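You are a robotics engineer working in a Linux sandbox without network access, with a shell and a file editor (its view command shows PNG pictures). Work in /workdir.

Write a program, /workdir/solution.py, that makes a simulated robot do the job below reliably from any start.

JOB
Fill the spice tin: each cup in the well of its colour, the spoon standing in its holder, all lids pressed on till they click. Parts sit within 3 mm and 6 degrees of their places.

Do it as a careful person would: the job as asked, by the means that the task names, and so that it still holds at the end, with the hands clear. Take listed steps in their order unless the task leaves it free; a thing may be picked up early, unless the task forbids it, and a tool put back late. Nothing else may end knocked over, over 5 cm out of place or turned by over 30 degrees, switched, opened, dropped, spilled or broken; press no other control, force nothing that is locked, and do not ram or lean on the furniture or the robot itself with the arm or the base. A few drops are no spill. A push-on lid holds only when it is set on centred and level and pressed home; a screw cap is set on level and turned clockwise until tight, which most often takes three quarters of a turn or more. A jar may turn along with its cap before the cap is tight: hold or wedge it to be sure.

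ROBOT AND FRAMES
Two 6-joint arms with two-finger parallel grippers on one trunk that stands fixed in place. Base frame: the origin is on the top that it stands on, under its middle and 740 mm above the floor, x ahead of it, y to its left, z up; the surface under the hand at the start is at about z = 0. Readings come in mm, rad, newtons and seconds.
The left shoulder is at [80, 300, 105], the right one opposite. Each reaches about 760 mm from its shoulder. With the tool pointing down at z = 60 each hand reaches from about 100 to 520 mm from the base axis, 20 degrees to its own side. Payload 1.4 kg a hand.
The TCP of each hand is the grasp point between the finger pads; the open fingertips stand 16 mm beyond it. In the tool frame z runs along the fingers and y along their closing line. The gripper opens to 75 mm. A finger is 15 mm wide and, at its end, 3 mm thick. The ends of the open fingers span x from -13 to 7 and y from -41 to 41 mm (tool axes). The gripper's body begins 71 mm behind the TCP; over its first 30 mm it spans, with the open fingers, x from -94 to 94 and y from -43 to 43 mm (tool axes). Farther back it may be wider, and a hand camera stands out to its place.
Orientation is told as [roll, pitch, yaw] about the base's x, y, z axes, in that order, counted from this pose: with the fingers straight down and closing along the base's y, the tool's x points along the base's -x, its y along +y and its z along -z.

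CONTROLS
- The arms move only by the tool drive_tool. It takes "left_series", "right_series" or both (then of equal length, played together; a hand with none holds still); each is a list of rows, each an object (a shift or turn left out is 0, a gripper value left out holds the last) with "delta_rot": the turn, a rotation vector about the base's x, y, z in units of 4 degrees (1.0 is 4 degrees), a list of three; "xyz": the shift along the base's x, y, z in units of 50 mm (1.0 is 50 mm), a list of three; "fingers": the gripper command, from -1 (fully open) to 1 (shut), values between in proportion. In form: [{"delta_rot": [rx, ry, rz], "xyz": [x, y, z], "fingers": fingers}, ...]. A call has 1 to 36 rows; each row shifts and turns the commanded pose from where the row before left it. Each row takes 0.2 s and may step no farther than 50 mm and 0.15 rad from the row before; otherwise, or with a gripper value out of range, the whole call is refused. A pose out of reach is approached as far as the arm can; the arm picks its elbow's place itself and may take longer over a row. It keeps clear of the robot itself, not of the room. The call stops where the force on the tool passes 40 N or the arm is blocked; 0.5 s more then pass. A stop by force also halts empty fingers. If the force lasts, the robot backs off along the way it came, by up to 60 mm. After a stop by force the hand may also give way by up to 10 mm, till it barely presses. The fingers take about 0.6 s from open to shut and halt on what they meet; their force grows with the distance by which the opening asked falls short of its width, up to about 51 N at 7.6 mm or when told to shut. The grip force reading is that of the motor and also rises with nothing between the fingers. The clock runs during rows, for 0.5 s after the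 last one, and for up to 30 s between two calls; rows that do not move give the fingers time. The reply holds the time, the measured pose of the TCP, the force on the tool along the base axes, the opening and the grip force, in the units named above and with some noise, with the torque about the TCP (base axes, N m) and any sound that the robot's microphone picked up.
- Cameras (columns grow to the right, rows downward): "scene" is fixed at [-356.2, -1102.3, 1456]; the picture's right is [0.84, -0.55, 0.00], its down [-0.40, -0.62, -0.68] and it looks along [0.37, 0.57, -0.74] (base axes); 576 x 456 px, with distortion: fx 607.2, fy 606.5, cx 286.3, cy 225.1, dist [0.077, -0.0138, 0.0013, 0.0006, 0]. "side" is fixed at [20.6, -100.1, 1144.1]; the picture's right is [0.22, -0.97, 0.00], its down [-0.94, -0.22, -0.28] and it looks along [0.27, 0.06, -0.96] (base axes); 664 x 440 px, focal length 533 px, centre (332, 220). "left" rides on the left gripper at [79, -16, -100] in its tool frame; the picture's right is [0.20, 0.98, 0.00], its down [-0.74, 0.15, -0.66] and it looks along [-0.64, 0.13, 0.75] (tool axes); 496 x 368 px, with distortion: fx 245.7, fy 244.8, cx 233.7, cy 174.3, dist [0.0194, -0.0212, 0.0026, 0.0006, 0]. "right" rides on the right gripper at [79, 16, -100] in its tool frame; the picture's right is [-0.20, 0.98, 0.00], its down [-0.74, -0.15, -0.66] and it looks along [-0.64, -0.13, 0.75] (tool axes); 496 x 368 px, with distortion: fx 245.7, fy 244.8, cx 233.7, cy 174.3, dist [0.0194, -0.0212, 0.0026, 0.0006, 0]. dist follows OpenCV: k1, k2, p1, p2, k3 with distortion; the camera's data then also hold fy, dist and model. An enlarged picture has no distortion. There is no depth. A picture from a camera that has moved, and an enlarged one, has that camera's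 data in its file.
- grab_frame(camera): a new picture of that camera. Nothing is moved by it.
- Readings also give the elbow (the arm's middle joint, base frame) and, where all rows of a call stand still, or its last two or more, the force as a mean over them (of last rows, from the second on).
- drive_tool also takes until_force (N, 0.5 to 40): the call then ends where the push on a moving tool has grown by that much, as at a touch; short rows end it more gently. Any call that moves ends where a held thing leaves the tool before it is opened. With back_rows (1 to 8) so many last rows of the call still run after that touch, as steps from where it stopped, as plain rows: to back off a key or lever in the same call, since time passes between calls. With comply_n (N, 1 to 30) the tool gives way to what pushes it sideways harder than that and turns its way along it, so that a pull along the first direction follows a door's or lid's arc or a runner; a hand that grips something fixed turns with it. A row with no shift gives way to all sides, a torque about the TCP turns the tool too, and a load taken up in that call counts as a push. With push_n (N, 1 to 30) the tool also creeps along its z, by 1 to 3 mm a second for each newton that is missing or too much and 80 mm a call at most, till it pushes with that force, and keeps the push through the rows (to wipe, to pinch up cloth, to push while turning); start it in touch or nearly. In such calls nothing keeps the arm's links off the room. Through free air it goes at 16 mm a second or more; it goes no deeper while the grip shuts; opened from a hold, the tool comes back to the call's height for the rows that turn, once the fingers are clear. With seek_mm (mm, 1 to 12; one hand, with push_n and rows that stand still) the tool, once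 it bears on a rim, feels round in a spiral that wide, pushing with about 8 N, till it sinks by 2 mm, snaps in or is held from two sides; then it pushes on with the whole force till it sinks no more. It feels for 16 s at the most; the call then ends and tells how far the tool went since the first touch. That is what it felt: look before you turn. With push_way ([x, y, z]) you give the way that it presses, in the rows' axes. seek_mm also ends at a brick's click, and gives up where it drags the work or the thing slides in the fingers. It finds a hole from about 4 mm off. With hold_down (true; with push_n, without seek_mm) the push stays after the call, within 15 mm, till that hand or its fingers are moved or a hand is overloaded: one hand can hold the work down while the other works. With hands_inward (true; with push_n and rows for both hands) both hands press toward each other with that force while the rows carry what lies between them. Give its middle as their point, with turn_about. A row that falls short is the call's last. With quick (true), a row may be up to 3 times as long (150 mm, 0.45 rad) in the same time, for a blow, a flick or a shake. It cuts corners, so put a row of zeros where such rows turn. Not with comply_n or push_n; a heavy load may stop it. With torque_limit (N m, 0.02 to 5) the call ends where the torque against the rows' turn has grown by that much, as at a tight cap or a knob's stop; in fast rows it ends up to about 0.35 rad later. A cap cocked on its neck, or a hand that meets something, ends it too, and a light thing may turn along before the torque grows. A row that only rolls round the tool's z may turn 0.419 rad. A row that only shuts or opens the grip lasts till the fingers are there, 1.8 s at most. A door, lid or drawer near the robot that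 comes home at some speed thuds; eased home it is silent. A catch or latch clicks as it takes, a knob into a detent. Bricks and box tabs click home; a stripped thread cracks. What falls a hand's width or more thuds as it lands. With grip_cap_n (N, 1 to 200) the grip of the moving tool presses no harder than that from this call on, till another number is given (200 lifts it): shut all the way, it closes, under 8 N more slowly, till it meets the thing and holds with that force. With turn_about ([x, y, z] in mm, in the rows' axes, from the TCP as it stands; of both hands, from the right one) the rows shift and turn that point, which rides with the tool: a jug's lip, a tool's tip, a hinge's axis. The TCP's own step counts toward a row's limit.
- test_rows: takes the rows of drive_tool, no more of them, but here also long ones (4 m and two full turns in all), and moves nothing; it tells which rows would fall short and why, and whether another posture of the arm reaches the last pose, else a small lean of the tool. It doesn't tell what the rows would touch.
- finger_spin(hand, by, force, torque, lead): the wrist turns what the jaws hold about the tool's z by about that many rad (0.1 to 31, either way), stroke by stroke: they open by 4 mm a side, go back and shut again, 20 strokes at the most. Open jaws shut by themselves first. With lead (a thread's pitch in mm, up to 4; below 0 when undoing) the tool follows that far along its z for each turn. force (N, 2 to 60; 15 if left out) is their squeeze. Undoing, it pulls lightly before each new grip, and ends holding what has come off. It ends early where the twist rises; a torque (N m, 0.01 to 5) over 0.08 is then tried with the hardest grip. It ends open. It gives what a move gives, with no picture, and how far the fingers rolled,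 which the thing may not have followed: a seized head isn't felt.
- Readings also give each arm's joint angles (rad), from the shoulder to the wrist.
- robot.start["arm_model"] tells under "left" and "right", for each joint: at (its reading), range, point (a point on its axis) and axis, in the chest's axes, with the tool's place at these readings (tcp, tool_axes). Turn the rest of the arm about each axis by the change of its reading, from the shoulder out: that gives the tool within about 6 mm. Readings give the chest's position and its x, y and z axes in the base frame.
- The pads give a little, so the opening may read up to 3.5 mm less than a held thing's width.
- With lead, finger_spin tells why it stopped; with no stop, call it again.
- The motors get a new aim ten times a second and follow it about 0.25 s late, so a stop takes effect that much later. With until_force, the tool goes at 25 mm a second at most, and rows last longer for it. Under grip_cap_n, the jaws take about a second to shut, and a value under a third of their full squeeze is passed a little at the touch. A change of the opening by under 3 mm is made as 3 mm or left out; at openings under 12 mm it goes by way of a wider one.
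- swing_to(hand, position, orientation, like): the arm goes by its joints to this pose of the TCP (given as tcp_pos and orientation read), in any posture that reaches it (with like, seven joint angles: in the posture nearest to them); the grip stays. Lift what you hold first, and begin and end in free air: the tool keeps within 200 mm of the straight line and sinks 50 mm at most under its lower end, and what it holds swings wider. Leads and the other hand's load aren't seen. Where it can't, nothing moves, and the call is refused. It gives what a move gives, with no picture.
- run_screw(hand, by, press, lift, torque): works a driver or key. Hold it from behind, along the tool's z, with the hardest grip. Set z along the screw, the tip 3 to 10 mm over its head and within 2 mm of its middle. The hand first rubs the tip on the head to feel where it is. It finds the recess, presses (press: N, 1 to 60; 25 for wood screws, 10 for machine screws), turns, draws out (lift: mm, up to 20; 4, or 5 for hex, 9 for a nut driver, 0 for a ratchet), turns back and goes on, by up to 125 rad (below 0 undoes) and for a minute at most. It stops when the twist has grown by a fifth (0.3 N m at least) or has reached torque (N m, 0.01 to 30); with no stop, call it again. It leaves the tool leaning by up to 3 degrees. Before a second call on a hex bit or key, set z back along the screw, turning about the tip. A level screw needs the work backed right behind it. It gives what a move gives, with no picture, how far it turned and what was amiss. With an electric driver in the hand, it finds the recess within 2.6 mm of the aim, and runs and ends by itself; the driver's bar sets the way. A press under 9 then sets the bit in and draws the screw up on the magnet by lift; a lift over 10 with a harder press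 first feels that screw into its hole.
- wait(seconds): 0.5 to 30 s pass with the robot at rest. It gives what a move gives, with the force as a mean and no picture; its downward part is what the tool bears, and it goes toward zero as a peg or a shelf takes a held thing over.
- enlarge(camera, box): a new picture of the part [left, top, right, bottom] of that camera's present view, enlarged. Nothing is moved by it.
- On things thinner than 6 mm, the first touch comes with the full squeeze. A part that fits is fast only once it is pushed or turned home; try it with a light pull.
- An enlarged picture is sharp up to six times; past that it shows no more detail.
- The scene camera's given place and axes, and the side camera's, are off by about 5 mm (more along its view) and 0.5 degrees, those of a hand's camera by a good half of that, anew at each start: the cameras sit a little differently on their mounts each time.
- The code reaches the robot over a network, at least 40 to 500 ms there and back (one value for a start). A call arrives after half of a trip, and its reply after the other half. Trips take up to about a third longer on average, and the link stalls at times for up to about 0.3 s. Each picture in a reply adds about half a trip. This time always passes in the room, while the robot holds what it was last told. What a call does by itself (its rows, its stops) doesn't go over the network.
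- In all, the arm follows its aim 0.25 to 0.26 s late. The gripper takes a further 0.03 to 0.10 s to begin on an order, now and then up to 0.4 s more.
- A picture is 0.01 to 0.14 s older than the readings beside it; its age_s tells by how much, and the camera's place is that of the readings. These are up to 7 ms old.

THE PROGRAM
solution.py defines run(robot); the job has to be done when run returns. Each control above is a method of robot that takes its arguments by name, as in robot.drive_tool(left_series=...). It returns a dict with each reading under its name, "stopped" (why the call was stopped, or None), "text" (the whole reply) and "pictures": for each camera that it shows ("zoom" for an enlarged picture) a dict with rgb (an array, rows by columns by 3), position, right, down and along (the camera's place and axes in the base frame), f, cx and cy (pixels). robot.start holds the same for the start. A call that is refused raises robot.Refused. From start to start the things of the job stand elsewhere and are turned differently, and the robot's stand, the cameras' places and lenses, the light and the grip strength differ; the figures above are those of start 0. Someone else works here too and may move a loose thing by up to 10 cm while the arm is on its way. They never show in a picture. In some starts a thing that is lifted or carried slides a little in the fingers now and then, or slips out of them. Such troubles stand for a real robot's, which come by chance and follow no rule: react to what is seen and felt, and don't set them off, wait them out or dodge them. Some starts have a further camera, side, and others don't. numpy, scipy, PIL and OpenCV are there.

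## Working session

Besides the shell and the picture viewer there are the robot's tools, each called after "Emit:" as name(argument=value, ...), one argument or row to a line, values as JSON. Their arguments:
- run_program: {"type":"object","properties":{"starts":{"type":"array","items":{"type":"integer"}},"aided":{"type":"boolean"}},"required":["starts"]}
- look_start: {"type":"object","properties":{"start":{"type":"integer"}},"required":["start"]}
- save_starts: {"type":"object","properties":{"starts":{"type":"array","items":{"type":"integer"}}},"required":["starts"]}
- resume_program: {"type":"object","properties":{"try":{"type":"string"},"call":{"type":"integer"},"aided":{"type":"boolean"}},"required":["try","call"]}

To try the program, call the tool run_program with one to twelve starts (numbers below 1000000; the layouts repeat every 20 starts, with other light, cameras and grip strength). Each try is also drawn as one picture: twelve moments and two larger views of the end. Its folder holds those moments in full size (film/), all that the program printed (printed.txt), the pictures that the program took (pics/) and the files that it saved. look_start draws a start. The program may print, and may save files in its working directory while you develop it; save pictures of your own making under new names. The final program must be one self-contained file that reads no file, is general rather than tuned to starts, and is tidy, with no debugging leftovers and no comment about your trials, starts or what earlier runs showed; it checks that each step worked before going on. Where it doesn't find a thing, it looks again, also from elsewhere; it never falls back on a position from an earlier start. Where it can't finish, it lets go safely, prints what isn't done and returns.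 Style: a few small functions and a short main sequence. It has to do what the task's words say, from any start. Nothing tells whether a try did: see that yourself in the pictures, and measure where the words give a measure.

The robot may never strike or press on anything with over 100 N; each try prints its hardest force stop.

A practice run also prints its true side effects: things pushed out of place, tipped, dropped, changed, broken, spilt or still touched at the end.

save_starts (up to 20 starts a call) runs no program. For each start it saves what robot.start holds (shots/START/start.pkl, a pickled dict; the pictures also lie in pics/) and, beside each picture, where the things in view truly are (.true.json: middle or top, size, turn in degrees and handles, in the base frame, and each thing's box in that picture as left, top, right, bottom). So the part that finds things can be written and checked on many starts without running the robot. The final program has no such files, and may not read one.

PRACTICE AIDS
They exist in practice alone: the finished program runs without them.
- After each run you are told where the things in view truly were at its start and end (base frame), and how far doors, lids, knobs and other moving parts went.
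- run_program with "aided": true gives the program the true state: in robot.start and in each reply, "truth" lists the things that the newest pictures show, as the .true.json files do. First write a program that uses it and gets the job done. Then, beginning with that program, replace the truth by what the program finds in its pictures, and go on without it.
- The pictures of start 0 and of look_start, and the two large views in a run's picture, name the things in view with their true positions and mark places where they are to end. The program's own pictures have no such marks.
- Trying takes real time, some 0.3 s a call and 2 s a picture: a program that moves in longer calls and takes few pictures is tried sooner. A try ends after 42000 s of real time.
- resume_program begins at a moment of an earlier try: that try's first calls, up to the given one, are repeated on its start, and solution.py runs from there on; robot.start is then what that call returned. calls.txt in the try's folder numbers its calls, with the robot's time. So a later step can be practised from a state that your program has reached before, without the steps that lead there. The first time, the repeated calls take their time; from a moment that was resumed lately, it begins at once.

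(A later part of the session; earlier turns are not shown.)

Emit:
run_program(
  starts=[110,111,112,113,114,115,116,117,118,119],
)

```text
start 110: the program ran to its end; ended at 1124 s after 669 calls; force stops 0; side effects: none; picture: runs/037_start110/film.png
truly, at the start (base frame, mm): round spice tin middle [312.0, -303.0, 25.0], turned -87.0 degrees; little brass spoon middle [418.0, 153.0, 30.0], turned -90.0 degrees; mustard cup middle [210.0, -123.0, 25.0], turned -90.0 degrees; masoor cup middle [210.0, -31.0, 25.0], turned -90.0 degrees; turmeric cup middle [210.0, 61.0, 25.0], turned -90.0 degrees; fennel cup middle [210.0, 153.0, 25.0], turned -90.0 degrees; cumin cup middle [314.0, -123.0, 25.0], turned -90.0 degrees; chilli cup middle [314.0, -31.0, 25.0], turned -90.0 degrees; urad cup middle [314.0, 61.0, 25.0], turned -90.0 degrees; clear cup lid middle [314.0, 153.0, 16.0], turned -90.0 degrees; clear cup lid middle [418.0, -123.0, 16.0], turned -90.0 degrees; clear cup lid middle [418.0, -31.0, 16.0], turned -90.0 degrees; clear cup lid middle [418.0, 61.0, 16.0], turned -90.0 degrees; clear cup lid middle [210.0, -475.0, 16.0], turned -90.0 degrees; clear cup lid middle [314.0, -475.0, 16.0], turned -90.0 degrees; clear cup lid middle [418.0, -475.0, 16.0], turned -90.0 degrees
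truly, at the end (base frame, mm): round spice tin middle [315.0, -303.0, 25.0], turned -87.0 degrees; little brass spoon middle [395.0, -299.0, 38.0], turned 176.0 degrees; mustard cup middle [365.0, -270.0, 25.0], turned -92.0 degrees; masoor cup middle [260.0, -276.0, 25.0], turned 179.0 degrees; turmeric cup middle [314.0, -303.0, 25.0], turned -163.0 degrees; fennel cup middle [313.0, -241.0, 25.0], turned 131.0 degrees; cumin cup middle [263.0, -336.0, 25.0], turned -109.0 degrees; chilli cup middle [319.0, -364.0, 25.0], turned 124.0 degrees; urad cup middle [369.0, -331.0, 25.0], turned 171.0 degrees; clear cup lid middle [260.0, -276.0, 53.0], turned 150.0 degrees; clear cup lid middle [365.0, -270.0, 53.0], turned -113.0 degrees; clear cup lid middle [263.0, -336.0, 53.0], turned -161.0 degrees; clear cup lid middle [313.0, -241.0, 53.0], turned -130.0 degrees; clear cup lid middle [369.0, -331.0, 53.0], turned -46.0 degrees; clear cup lid middle [314.0, -303.0, 53.0], turned -52.0 degrees; clear cup lid middle [319.0, -364.0, 53.0], turned -68.0 degrees
The tin is filled and closed.

start 111: the program ran to its end; ended at 1834 s after 968 calls; force stops 0; side effects: none; picture: runs/037_start111/film.png
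truly, at the start (base frame, mm): round spice tin middle [400.0, -115.0, 25.0], turned -98.0 degrees; little brass spoon middle [451.0, 371.0, 30.0], turned -88.0 degrees; mustard cup middle [252.0, 89.0, 25.0], turned -88.0 degrees; masoor cup middle [249.0, 181.0, 25.0], turned -88.0 degrees; turmeric cup middle [246.0, 273.0, 25.0], turned -88.0 degrees; fennel cup middle [243.0, 365.0, 25.0], turned -88.0 degrees; cumin cup middle [355.0, 92.0, 25.0], turned -88.0 degrees; chilli cup middle [353.0, 184.0, 25.0], turned -88.0 degrees; urad cup middle [350.0, 276.0, 25.0], turned -88.0 degrees; clear cup lid middle [347.0, 368.0, 16.0], turned -88.0 degrees; clear cup lid middle [459.0, 95.0, 16.0], turned -88.0 degrees; clear cup lid middle [457.0, 187.0, 16.0], turned -88.0 degrees; clear cup lid middle [454.0, 279.0, 16.0], turned -88.0 degrees; clear cup lid middle [239.0, -297.0, 16.0], turned -90.0 degrees; clear cup lid middle [343.0, -297.0, 16.0], turned -90.0 degrees; clear cup lid middle [447.0, -297.0, 16.0], turned -90.0 degrees
truly, at the end (base frame, mm): round spice tin middle [402.0, -117.0, 25.0], turned -99.0 degrees; little brass spoon middle [484.0, -130.0, 38.0], turned -47.0 degrees; mustard cup middle [460.0, -94.0, 25.0], turned -113.0 degrees; masoor cup middle [354.0, -78.0, 25.0], turned 127.0 degrees; turmeric cup middle [401.0, -116.0, 25.0], turned 163.0 degrees; fennel cup middle [412.0, -57.0, 25.0], turned -146.0 degrees; cumin cup middle [344.0, -139.0, 25.0], turned -135.0 degrees; chilli cup middle [391.0, -177.0, 25.0], turned -157.0 degrees; urad cup middle [449.0, -154.0, 25.0], turned 132.0 degrees; clear cup lid middle [354.0, -78.0, 53.0], turned 157.0 degrees; clear cup lid middle [391.0, -177.0, 53.0], turned -178.0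 degrees; clear cup lid middle [344.0, -139.0, 53.0], turned 176.0 degrees; clear cup lid middle [412.0, -57.0, 53.0], turned 170.0 degrees; clear cup lid middle [401.0, -116.0, 53.0], turned -47.0 degrees; clear cup lid middle [449.0, -154.0, 53.0], turned -70.0 degrees; clear cup lid middle [460.0, -94.0, 53.0], turned -62.0 degrees
Trouble with the chilli cup: stopped in row 8 (right hand): the held thing left the tool; the commanded pose is now the measured one
The tin is filled and closed.

start 112: the program ran to its end; ended at 1550 s after 894 calls; force stops 0; side effects: none; picture: runs/037_start112/film.png
truly, at the start (base frame, mm): round spice tin middle [375.0, -151.0, 25.0], turned -96.0 degrees; little brass spoon middle [455.0, 309.0, 30.0], turned -95.0 degrees; mustard cup middle [225.0, 51.0, 25.0], turned -95.0 degrees; masoor cup middle [233.0, 142.0, 25.0], turned -95.0 degrees; turmeric cup middle [240.0, 234.0, 25.0], turned -95.0 degrees; fennel cup middle [247.0, 326.0, 25.0], turned -95.0 degrees; cumin cup middle [329.0, 42.0, 25.0], turned -95.0 degrees; chilli cup middle [336.0, 134.0, 25.0], turned -95.0 degrees; urad cup middle [344.0, 226.0, 25.0], turned -95.0 degrees; clear cup lid middle [351.0, 318.0, 16.0], turned -95.0 degrees; clear cup lid middle [433.0, 34.0, 16.0], turned -95.0 degrees; clear cup lid middle [440.0, 126.0, 16.0], turned -95.0 degrees; clear cup lid middle [447.0, 218.0, 16.0], turned -95.0 degrees; clear cup lid middle [249.0, -339.0, 16.0], turned -90.0 degrees; clear cup lid middle [353.0, -338.0, 16.0], turned -90.0 degrees; clear cup lid middle [457.0, -337.0, 16.0], turned -90.0 degrees
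truly, at the end (base frame, mm): round spice tin middle [377.0, -152.0, 25.0], turned -97.0 degrees; little brass spoon middle [458.0, -162.0, 38.0], turned -44.0 degrees; mustard cup middle [433.0, -128.0, 25.0], turned -117.0 degrees; masoor cup middle [329.0, -114.0, 25.0], turned 157.0 degrees; turmeric cup middle [378.0, -153.0, 25.0], turned 172.0 degrees; fennel cup middle [385.0, -92.0, 25.0], turned -147.0 degrees; cumin cup middle [321.0, -177.0, 25.0], turned -139.0 degrees; chilli cup middle [369.0, -214.0, 25.0], turned -138.0 degrees; urad cup middle [425.0, -189.0, 25.0], turned 27.0 degrees; clear cup lid middle [329.0, -114.0, 53.0], turned 157.0 degrees; clear cup lid middle [433.0, -128.0, 53.0], turned -111.0 degrees; clear cup lid middle [321.0, -177.0, 53.0], turned 178.0 degrees; clear cup lid middle [385.0, -92.0, 53.0], turned 172.0 degrees; clear cup lid middle [369.0, -214.0, 53.0], turned -54.0 degrees; clear cup lid middle [378.0, -153.0, 53.0], turned -53.0 degrees; clear cup lid middle [425.0, -189.0, 53.0], turned -63.0 degrees
Trouble with the urad cup: the urad is not to be seen
The tin is filled and closed.

start 113: the program ran to its end; ended at 1353 s after 745 calls; force stops 0; side effects: none; picture: runs/037_start113/film.png
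truly, at the start (base frame, mm): round spice tin middle [359.0, -201.0, 25.0], turned -79.0 degrees; little brass spoon middle [456.0, 272.0, 30.0], turned -90.0 degrees; mustard cup middle [245.0, -3.0, 25.0], turned -90.0 degrees; masoor cup middle [246.0, 89.0, 25.0], turned -90.0 degrees; turmeric cup middle [247.0, 181.0, 25.0], turned -90.0 degrees; fennel cup middle [248.0, 273.0, 25.0], turned -90.0 degrees; cumin cup middle [349.0, -4.0, 25.0], turned -90.0 degrees; chilli cup middle [350.0, 88.0, 25.0], turned -90.0 degrees; urad cup middle [351.0, 180.0, 25.0], turned -90.0 degrees; clear cup lid middle [352.0, 272.0, 16.0], turned -90.0 degrees; clear cup lid middle [454.0, 88.0, 16.0], turned -90.0 degrees; clear cup lid middle [455.0, 180.0, 16.0], turned -90.0 degrees; clear cup lid middle [241.0, -400.0, 16.0], turned -87.0 degrees; clear cup lid middle [345.0, -395.0, 16.0], turned -87.0 degrees; clear cup lid middle [449.0, -389.0, 16.0], turned -87.0 degrees; big window lid middle [352.0, -569.0, 30.0], turned -87.0 degrees
truly, at the end (base frame, mm): round spice tin middle [361.0, -202.0, 25.0], turned -80.0 degrees; little brass spoon middle [443.0, -187.0, 38.0], turned -57.0 degrees; mustard cup middle [407.0, -162.0, 25.0], turned -91.0 degrees; masoor cup middle [303.0, -180.0, 25.0], turned -174.0 degrees; turmeric cup middle [361.0, -202.0, 25.0], turned -83.0 degrees; fennel cup middle [350.0, -141.0, 25.0], turned 92.0 degrees; cumin cup middle [313.0, -241.0, 25.0], turned -118.0 degrees; chilli cup middle [372.0, -262.0, 25.0], turned -54.0 degrees; urad cup middle [418.0, -223.0, 25.0], turned -128.0 degrees; clear cup lid middle [303.0, -180.0, 53.0], turned -172.0 degrees; clear cup lid middle [372.0, -262.0, 53.0], turned -124.0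 degrees; clear cup lid middle [313.0, -241.0, 53.0], turned -167.0 degrees; clear cup lid middle [350.0, -141.0, 53.0], turned -163.0 degrees; clear cup lid middle [407.0, -162.0, 53.0], turned -33.0 degrees; clear cup lid middle [361.0, -202.0, 53.0], turned -51.0 degrees; clear cup lid middle [418.0, -223.0, 53.0], turned -62.0 degrees
Trouble with the urad cup: the urad is not to be seen
The tin is filled and closed.

start 114: the program ran to its end; ended at 2106 s after 975 calls; force stops 0; side effects: none; picture: runs/037_start114/film.png
truly, at the start (base frame, mm): round spice tin middle [385.0, -101.0, 25.0], turned -89.0 degrees; mustard cup middle [240.0, 97.0, 25.0], turned -92.0 degrees; masoor cup middle [242.0, 189.0, 25.0], turned -92.0 degrees; turmeric cup middle [245.0, 281.0, 25.0], turned -92.0 degrees; fennel cup middle [248.0, 373.0, 25.0], turned -92.0 degrees; cumin cup middle [344.0, 94.0, 25.0], turned -92.0 degrees; chilli cup middle [346.0, 186.0, 25.0], turned -92.0 degrees; urad cup middle [349.0, 278.0, 25.0], turned -92.0 degrees; clear cup lid middle [352.0, 370.0, 16.0], turned -92.0 degrees; clear cup lid middle [448.0, 91.0, 16.0], turned -92.0 degrees; clear cup lid middle [450.0, 183.0, 16.0], turned -92.0 degrees; clear cup lid middle [453.0, 275.0, 16.0], turned -92.0 degrees; clear cup lid middle [246.0, -290.0, 16.0], turned -88.0 degrees; clear cup lid middle [350.0, -285.0, 16.0], turned -88.0 degrees; clear cup lid middle [454.0, -281.0, 16.0], turned -88.0 degrees; big window lid middle [355.0, -460.0, 30.0], turned -88.0 degrees
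truly, at the end (base frame, mm): round spice tin middle [387.0, -101.0, 25.0], turned -89.0 degrees; mustard cup middle [440.0, -69.0, 25.0], turned -108.0 degrees; masoor cup middle [334.0, -71.0, 25.0], turned 133.0 degrees; turmeric cup middle [386.0, -101.0, 25.0], turned 158.0 degrees; fennel cup middle [387.0, -40.0, 25.0], turned -144.0 degrees; cumin cup middle [334.0, -133.0, 25.0], turned -171.0 degrees; chilli cup middle [388.0, -162.0, 25.0], turned -136.0 degrees; urad cup middle [440.0, -130.0, 25.0], turned 138.0 degrees; clear cup lid middle [334.0, -71.0, 53.0], turned 164.0 degrees; clear cup lid middle [388.0, -162.0, 53.0], turned -174.0 degrees; clear cup lid middle [334.0, -133.0, 53.0], turned -178.0 degrees; clear cup lid middle [387.0, -40.0, 53.0], turned 175.0 degrees; clear cup lid middle [440.0, -130.0, 53.0], turned -59.0 degrees; clear cup lid middle [386.0, -101.0, 53.0], turned -58.0 degrees; clear cup lid middle [440.0, -69.0, 53.0], turned -60.0 degrees; big window lid middle [387.0, -101.0, 68.0], turned -29.0 degrees
The tin is filled and closed.

start 115: the program ran to its end; ended at 1637 s after 1007 calls; force stops 0; side effects: none; picture: runs/037_start115/film.png
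truly, at the start (base frame, mm): round spice tin middle [383.0, -100.0, 25.0], turned -87.0 degrees; little brass spoon middle [442.0, 367.0, 30.0], turned -86.0 degrees; mustard cup middle [253.0, 77.0, 25.0], turned -86.0 degrees; masoor cup middle [247.0, 169.0, 25.0], turned -86.0 degrees; turmeric cup middle [240.0, 260.0, 25.0], turned -86.0 degrees; fennel cup middle [234.0, 352.0, 25.0], turned -86.0 degrees; cumin cup middle [357.0, 84.0, 25.0], turned -86.0 degrees; chilli cup middle [350.0, 176.0, 25.0], turned -86.0 degrees; urad cup middle [344.0, 268.0, 25.0], turned -86.0 degrees; clear cup lid middle [338.0, 359.0, 16.0], turned -86.0 degrees; clear cup lid middle [460.0, 91.0, 16.0], turned -86.0 degrees; clear cup lid middle [454.0, 183.0, 16.0], turned -86.0 degrees; clear cup lid middle [448.0, 275.0, 16.0], turned -86.0 degrees; clear cup lid middle [254.0, -275.0, 16.0], turned -91.0 degrees; clear cup lid middle [358.0, -276.0, 16.0], turned -91.0 degrees; clear cup lid middle [462.0, -278.0, 16.0], turned -91.0 degrees
truly, at the end (base frame, mm): round spice tin middle [383.0, -100.0, 25.0], turned -87.0 degrees; little brass spoon middle [464.0, -96.0, 38.0], turned -35.0 degrees; mustard cup middle [436.0, -67.0, 25.0], turned -91.0 degrees; masoor cup middle [329.0, -71.0, 25.0], turned 147.0 degrees; turmeric cup middle [383.0, -100.0, 25.0], turned -178.0 degrees; fennel cup middle [381.0, -40.0, 25.0], turned -157.0 degrees; cumin cup middle [331.0, -133.0, 25.0], turned -173.0 degrees; chilli cup middle [386.0, -162.0, 25.0], turned -139.0 degrees; urad cup middle [437.0, -127.0, 25.0], turned 147.0 degrees; clear cup lid middle [329.0, -71.0, 53.0], turned 168.0 degrees; clear cup lid middle [331.0, -133.0, 53.0], turned -170.0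 degrees; clear cup lid middle [381.0, -40.0, 53.0], turned -177.0 degrees; clear cup lid middle [383.0, -100.0, 53.0], turned -61.0 degrees; clear cup lid middle [437.0, -127.0, 53.0], turned -73.0 degrees; clear cup lid middle [436.0, -67.0, 53.0], turned -62.0 degrees; big window lid middle [383.0, -100.0, 68.0], turned -35.0 degrees
Trouble with the fennel cup: the fennel is not to be seen
Trouble with the masoor cup: the masoor does not go in
The tin is filled and closed.

start 116: the program ran to its end; ended at 1404 s after 915 calls; force stops 1, the hardest at 40 N; side effects: none; picture: runs/037_start116/film.png
truly, at the start (base frame, mm): round spice tin middle [402.0, -98.0, 25.0], turned -90.0 degrees; little brass spoon middle [442.0, 372.0, 30.0], turned -88.0 degrees; mustard cup middle [245.0, 88.0, 25.0], turned -88.0 degrees; masoor cup middle [242.0, 180.0, 25.0], turned -88.0 degrees; turmeric cup middle [238.0, 272.0, 25.0], turned -88.0 degrees; fennel cup middle [234.0, 364.0, 25.0], turned -88.0 degrees; cumin cup middle [349.0, 92.0, 25.0], turned -88.0 degrees; chilli cup middle [346.0, 184.0, 25.0], turned -88.0 degrees; urad cup middle [342.0, 276.0, 25.0], turned -88.0 degrees; clear cup lid middle [338.0, 368.0, 16.0], turned -88.0 degrees; clear cup lid middle [453.0, 96.0, 16.0], turned -88.0 degrees; clear cup lid middle [449.0, 188.0, 16.0], turned -88.0 degrees; clear cup lid middle [446.0, 280.0, 16.0], turned -88.0 degrees; clear cup lid middle [239.0, -269.0, 16.0], turned -91.0 degrees; clear cup lid middle [343.0, -271.0, 16.0], turned -91.0 degrees; clear cup lid middle [447.0, -273.0, 16.0], turned -91.0 degrees
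truly, at the end (base frame, mm): round spice tin middle [404.0, -98.0, 25.0], turned -91.0 degrees; little brass spoon middle [487.0, -100.0, 38.0], turned -38.0 degrees; mustard cup middle [457.0, -69.0, 25.0], turned -98.0 degrees; masoor cup middle [351.0, -67.0, 25.0], turned 135.0 degrees; turmeric cup middle [403.0, -98.0, 25.0], turned 166.0 degrees; fennel cup middle [405.0, -38.0, 25.0], turned -145.0 degrees; cumin cup middle [351.0, -128.0, 25.0], turned -128.0 degrees; chilli cup middle [403.0, -160.0, 25.0], turned -133.0 degrees; urad cup middle [456.0, -130.0, 25.0], turned 131.0 degrees; clear cup lid middle [351.0, -67.0, 53.0], turned 159.0 degrees; clear cup lid middle [403.0, -160.0, 53.0], turned -176.0 degrees; clear cup lid middle [351.0, -128.0, 53.0], turned -179.0 degrees; clear cup lid middle [405.0, -38.0, 53.0], turned 173.0 degrees; clear cup lid middle [403.0, -98.0, 53.0], turned -59.0 degrees; clear cup lid middle [456.0, -130.0, 53.0], turned -75.0 degrees; clear cup lid middle [457.0, -69.0, 53.0], turned -65.0 degrees
Trouble with the lid of the cumin cup: stopped in row 1 (left hand): the force on the tool passed its limit at 40 N (the readings are from after the stop); the commanded pose is now the measured one
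The tin is filled and closed.

start 117: the program ran to its end; ended at 1256 s after 839 calls; force stops 0; side effects: none; picture: runs/037_start117/film.png
truly, at the start (base frame, mm): round spice tin middle [407.0, -197.0, 25.0], turned -90.0 degrees; little brass spoon middle [468.0, 253.0, 30.0], turned -90.0 degrees; mustard cup middle [260.0, -23.0, 25.0], turned -90.0 degrees; masoor cup middle [260.0, 69.0, 25.0], turned -90.0 degrees; turmeric cup middle [260.0, 161.0, 25.0], turned -90.0 degrees; fennel cup middle [260.0, 253.0, 25.0], turned -90.0 degrees; cumin cup middle [364.0, -23.0, 25.0], turned -90.0 degrees; chilli cup middle [364.0, 69.0, 25.0], turned -90.0 degrees; urad cup middle [364.0, 161.0, 25.0], turned -90.0 degrees; clear cup lid middle [364.0, 253.0, 16.0], turned -90.0 degrees; clear cup lid middle [468.0, -23.0, 16.0], turned -90.0 degrees; clear cup lid middle [468.0, 69.0, 16.0], turned -90.0 degrees; clear cup lid middle [468.0, 161.0, 16.0], turned -90.0 degrees; clear cup lid middle [239.0, -387.0, 16.0], turned -87.0 degrees; clear cup lid middle [343.0, -383.0, 16.0], turned -87.0 degrees; clear cup lid middle [447.0, -378.0, 16.0], turned -87.0 degrees
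truly, at the end (base frame, mm): round spice tin middle [409.0, -198.0, 25.0], turned -91.0 degrees; little brass spoon middle [489.0, -199.0, 38.0], turned -33.0 degrees; mustard cup middle [463.0, -167.0, 25.0], turned -97.0 degrees; masoor cup middle [356.0, -167.0, 25.0], turned 179.0 degrees; turmeric cup middle [408.0, -198.0, 25.0], turned -142.0 degrees; fennel cup middle [409.0, -137.0, 25.0], turned -87.0 degrees; cumin cup middle [354.0, -228.0, 25.0], turned -125.0 degrees; chilli cup middle [407.0, -260.0, 25.0], turned -69.0 degrees; urad cup middle [460.0, -229.0, 25.0], turned -173.0 degrees; clear cup lid middle [409.0, -137.0, 53.0], turned -165.0 degrees; clear cup lid middle [463.0, -167.0, 53.0], turned -106.0 degrees; clear cup lid middle [407.0, -260.0, 53.0], turned -161.0 degrees; clear cup lid middle [354.0, -228.0, 53.0], turned -167.0 degrees; clear cup lid middle [356.0, -167.0, 53.0], turned -37.0 degrees; clear cup lid middle [408.0, -198.0, 53.0], turned -57.0 degrees; clear cup lid middle [460.0, -229.0, 53.0], turned -66.0 degrees
Trouble with the fennel cup: stopped in row 7 (left hand): the held thing left the tool; the commanded pose is now the measured one
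Trouble with the fennel cup: stopped in row 6 (left hand): the held thing left the tool; the commanded pose is now the measured one
The tin is filled and closed.

start 118: the program ran to its end; ended at 1557 s after 870 calls; force stops 0; side effects: none; picture: runs/037_start118/film.png
truly, at the start (base frame, mm): round spice tin middle [382.0, -113.0, 25.0], turned -92.0 degrees; little brass spoon middle [443.0, 346.0, 30.0], turned -90.0 degrees; mustard cup middle [236.0, 69.0, 25.0], turned -90.0 degrees; masoor cup middle [235.0, 161.0, 25.0], turned -90.0 degrees; turmeric cup middle [235.0, 253.0, 25.0], turned -90.0 degrees; fennel cup middle [235.0, 345.0, 25.0], turned -90.0 degrees; cumin cup middle [340.0, 70.0, 25.0], turned -90.0 degrees; chilli cup middle [339.0, 162.0, 25.0], turned -90.0 degrees; urad cup middle [339.0, 254.0, 25.0], turned -90.0 degrees; clear cup lid middle [339.0, 346.0, 16.0], turned -90.0 degrees; clear cup lid middle [444.0, 70.0, 16.0], turned -90.0 degrees; clear cup lid middle [443.0, 162.0, 16.0], turned -90.0 degrees; clear cup lid middle [443.0, 254.0, 16.0], turned -90.0 degrees; clear cup lid middle [234.0, -294.0, 16.0], turned -89.0 degrees; clear cup lid middle [338.0, -291.0, 16.0], turned -89.0 degrees; clear cup lid middle [442.0, -289.0, 16.0], turned -89.0 degrees
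truly, at the end (base frame, mm): round spice tin middle [385.0, -114.0, 25.0], turned -93.0 degrees; little brass spoon middle [469.0, -118.0, 38.0], turned -65.0 degrees; mustard cup middle [439.0, -86.0, 25.0], turned -108.0 degrees; masoor cup middle [333.0, -80.0, 25.0], turned 138.0 degrees; turmeric cup middle [385.0, -114.0, 25.0], turned 175.0 degrees; fennel cup middle [388.0, -53.0, 25.0], turned -139.0 degrees; cumin cup middle [332.0, -142.0, 25.0], turned -124.0 degrees; chilli cup middle [383.0, -174.0, 25.0], turned -130.0 degrees; urad cup middle [436.0, -146.0, 25.0], turned 136.0 degrees; clear cup lid middle [333.0, -80.0, 53.0], turned 162.0 degrees; clear cup lid middle [383.0, -174.0, 53.0], turned -172.0 degrees; clear cup lid middle [332.0, -142.0, 53.0], turned -175.0 degrees; clear cup lid middle [388.0, -53.0, 53.0], turned 177.0 degrees; clear cup lid middle [385.0, -114.0, 53.0], turned -48.0 degrees; clear cup lid middle [436.0, -146.0, 53.0], turned -66.0 degrees; clear cup lid middle [439.0, -86.0, 53.0], turned -61.0 degrees
The tin is filled and closed.

start 119: the program ran to its end; ended at 203 s after 106 calls; force stops 0; side effects: none; picture: runs/037_start119/film.png
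truly, at the start (base frame, mm): round spice tin middle [310.0, -105.0, 25.0], turned -85.0 degrees; little brass spoon middle [398.0, 365.0, 30.0], turned -91.0 degrees; mustard cup middle [184.0, 94.0, 25.0], turned -91.0 degrees; masoor cup middle [186.0, 186.0, 25.0], turned -91.0 degrees; turmeric cup middle [188.0, 278.0, 25.0], turned -91.0 degrees; fennel cup middle [190.0, 370.0, 25.0], turned -91.0 degrees; cumin cup middle [288.0, 92.0, 25.0], turned -91.0 degrees; chilli cup middle [290.0, 184.0, 25.0], turned -91.0 degrees; urad cup middle [292.0, 275.0, 25.0], turned -91.0 degrees; clear cup lid middle [294.0, 367.0, 16.0], turned -91.0 degrees; clear cup lid middle [392.0, 89.0, 16.0], turned -91.0 degrees; clear cup lid middle [394.0, 181.0, 16.0], turned -91.0 degrees; clear cup lid middle [396.0, 273.0, 16.0], turned -91.0 degrees; clear cup lid middle [198.0, -298.0, 16.0], turned -88.0 degrees; clear cup lid middle [302.0, -294.0, 16.0], turned -88.0 degrees; clear cup lid middle [406.0, -291.0, 16.0], turned -88.0 degrees
truly, at the end (base frame, mm): round spice tin middle [213.0, -107.0, 25.0], turned -85.0 degrees; little brass spoon middle [400.0, 374.0, 39.0], turned -87.0 degrees; mustard cup middle [184.0, 94.0, 25.0], turned -91.0 degrees; masoor cup middle [186.0, 186.0, 25.0], turned -91.0 degrees; turmeric cup middle [188.0, 278.0, 25.0], turned -91.0 degrees; fennel cup middle [190.0, 370.0, 25.0], turned -91.0 degrees; cumin cup middle [288.0, 92.0, 25.0], turned -91.0 degrees; chilli cup middle [290.0, 184.0, 25.0], turned -91.0 degrees; urad cup middle [292.0, 276.0, 25.0], turned -91.0 degrees; clear cup lid middle [294.0, 367.0, 16.0], turned -91.0 degrees; clear cup lid middle [392.0, 89.0, 16.0], turned -91.0 degrees; clear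 cup lid middle [394.0, 181.0, 16.0], turned -91.0 degrees; clear cup lid middle [396.0, 273.0, 16.0], turned -91.0 degrees; clear cup lid middle [198.0, -298.0, 16.0], turned -88.0 degrees; clear cup lid middle [302.0, -294.0, 16.0], turned -88.0 degrees; clear cup lid middle [406.0, -291.0, 16.0], turned -88.0 degrees
Trouble with the spoon: the right hand cannot reach [ -30. -178.  190.]
Trouble with the spoon: the right hand cannot reach [ -28. -176.  190.]
Trouble with the spoon: the right hand cannot reach [ -29. -176.  190.]
Trouble with the spoon: the right hand cannot reach [ -30. -176.  190.]
Trouble with the spoon: the right hand cannot reach [ -30. -177.  190.]
Trouble with the spoon: the right hand cannot reach [ -30. -177.  190.]
Not done: the spoon, the turmeric cup, the urad cup, the mustard cup, the chilli cup, the cumin cup, the fennel cup, the masoor cup, the lid of the turmeric cup, the lid of the urad cup, the lid of the mustard cup, the lid of the chilli cup, the lid of the cumin cup, the lid of the fennel cup, the lid of the masoor cup, the big lid
```

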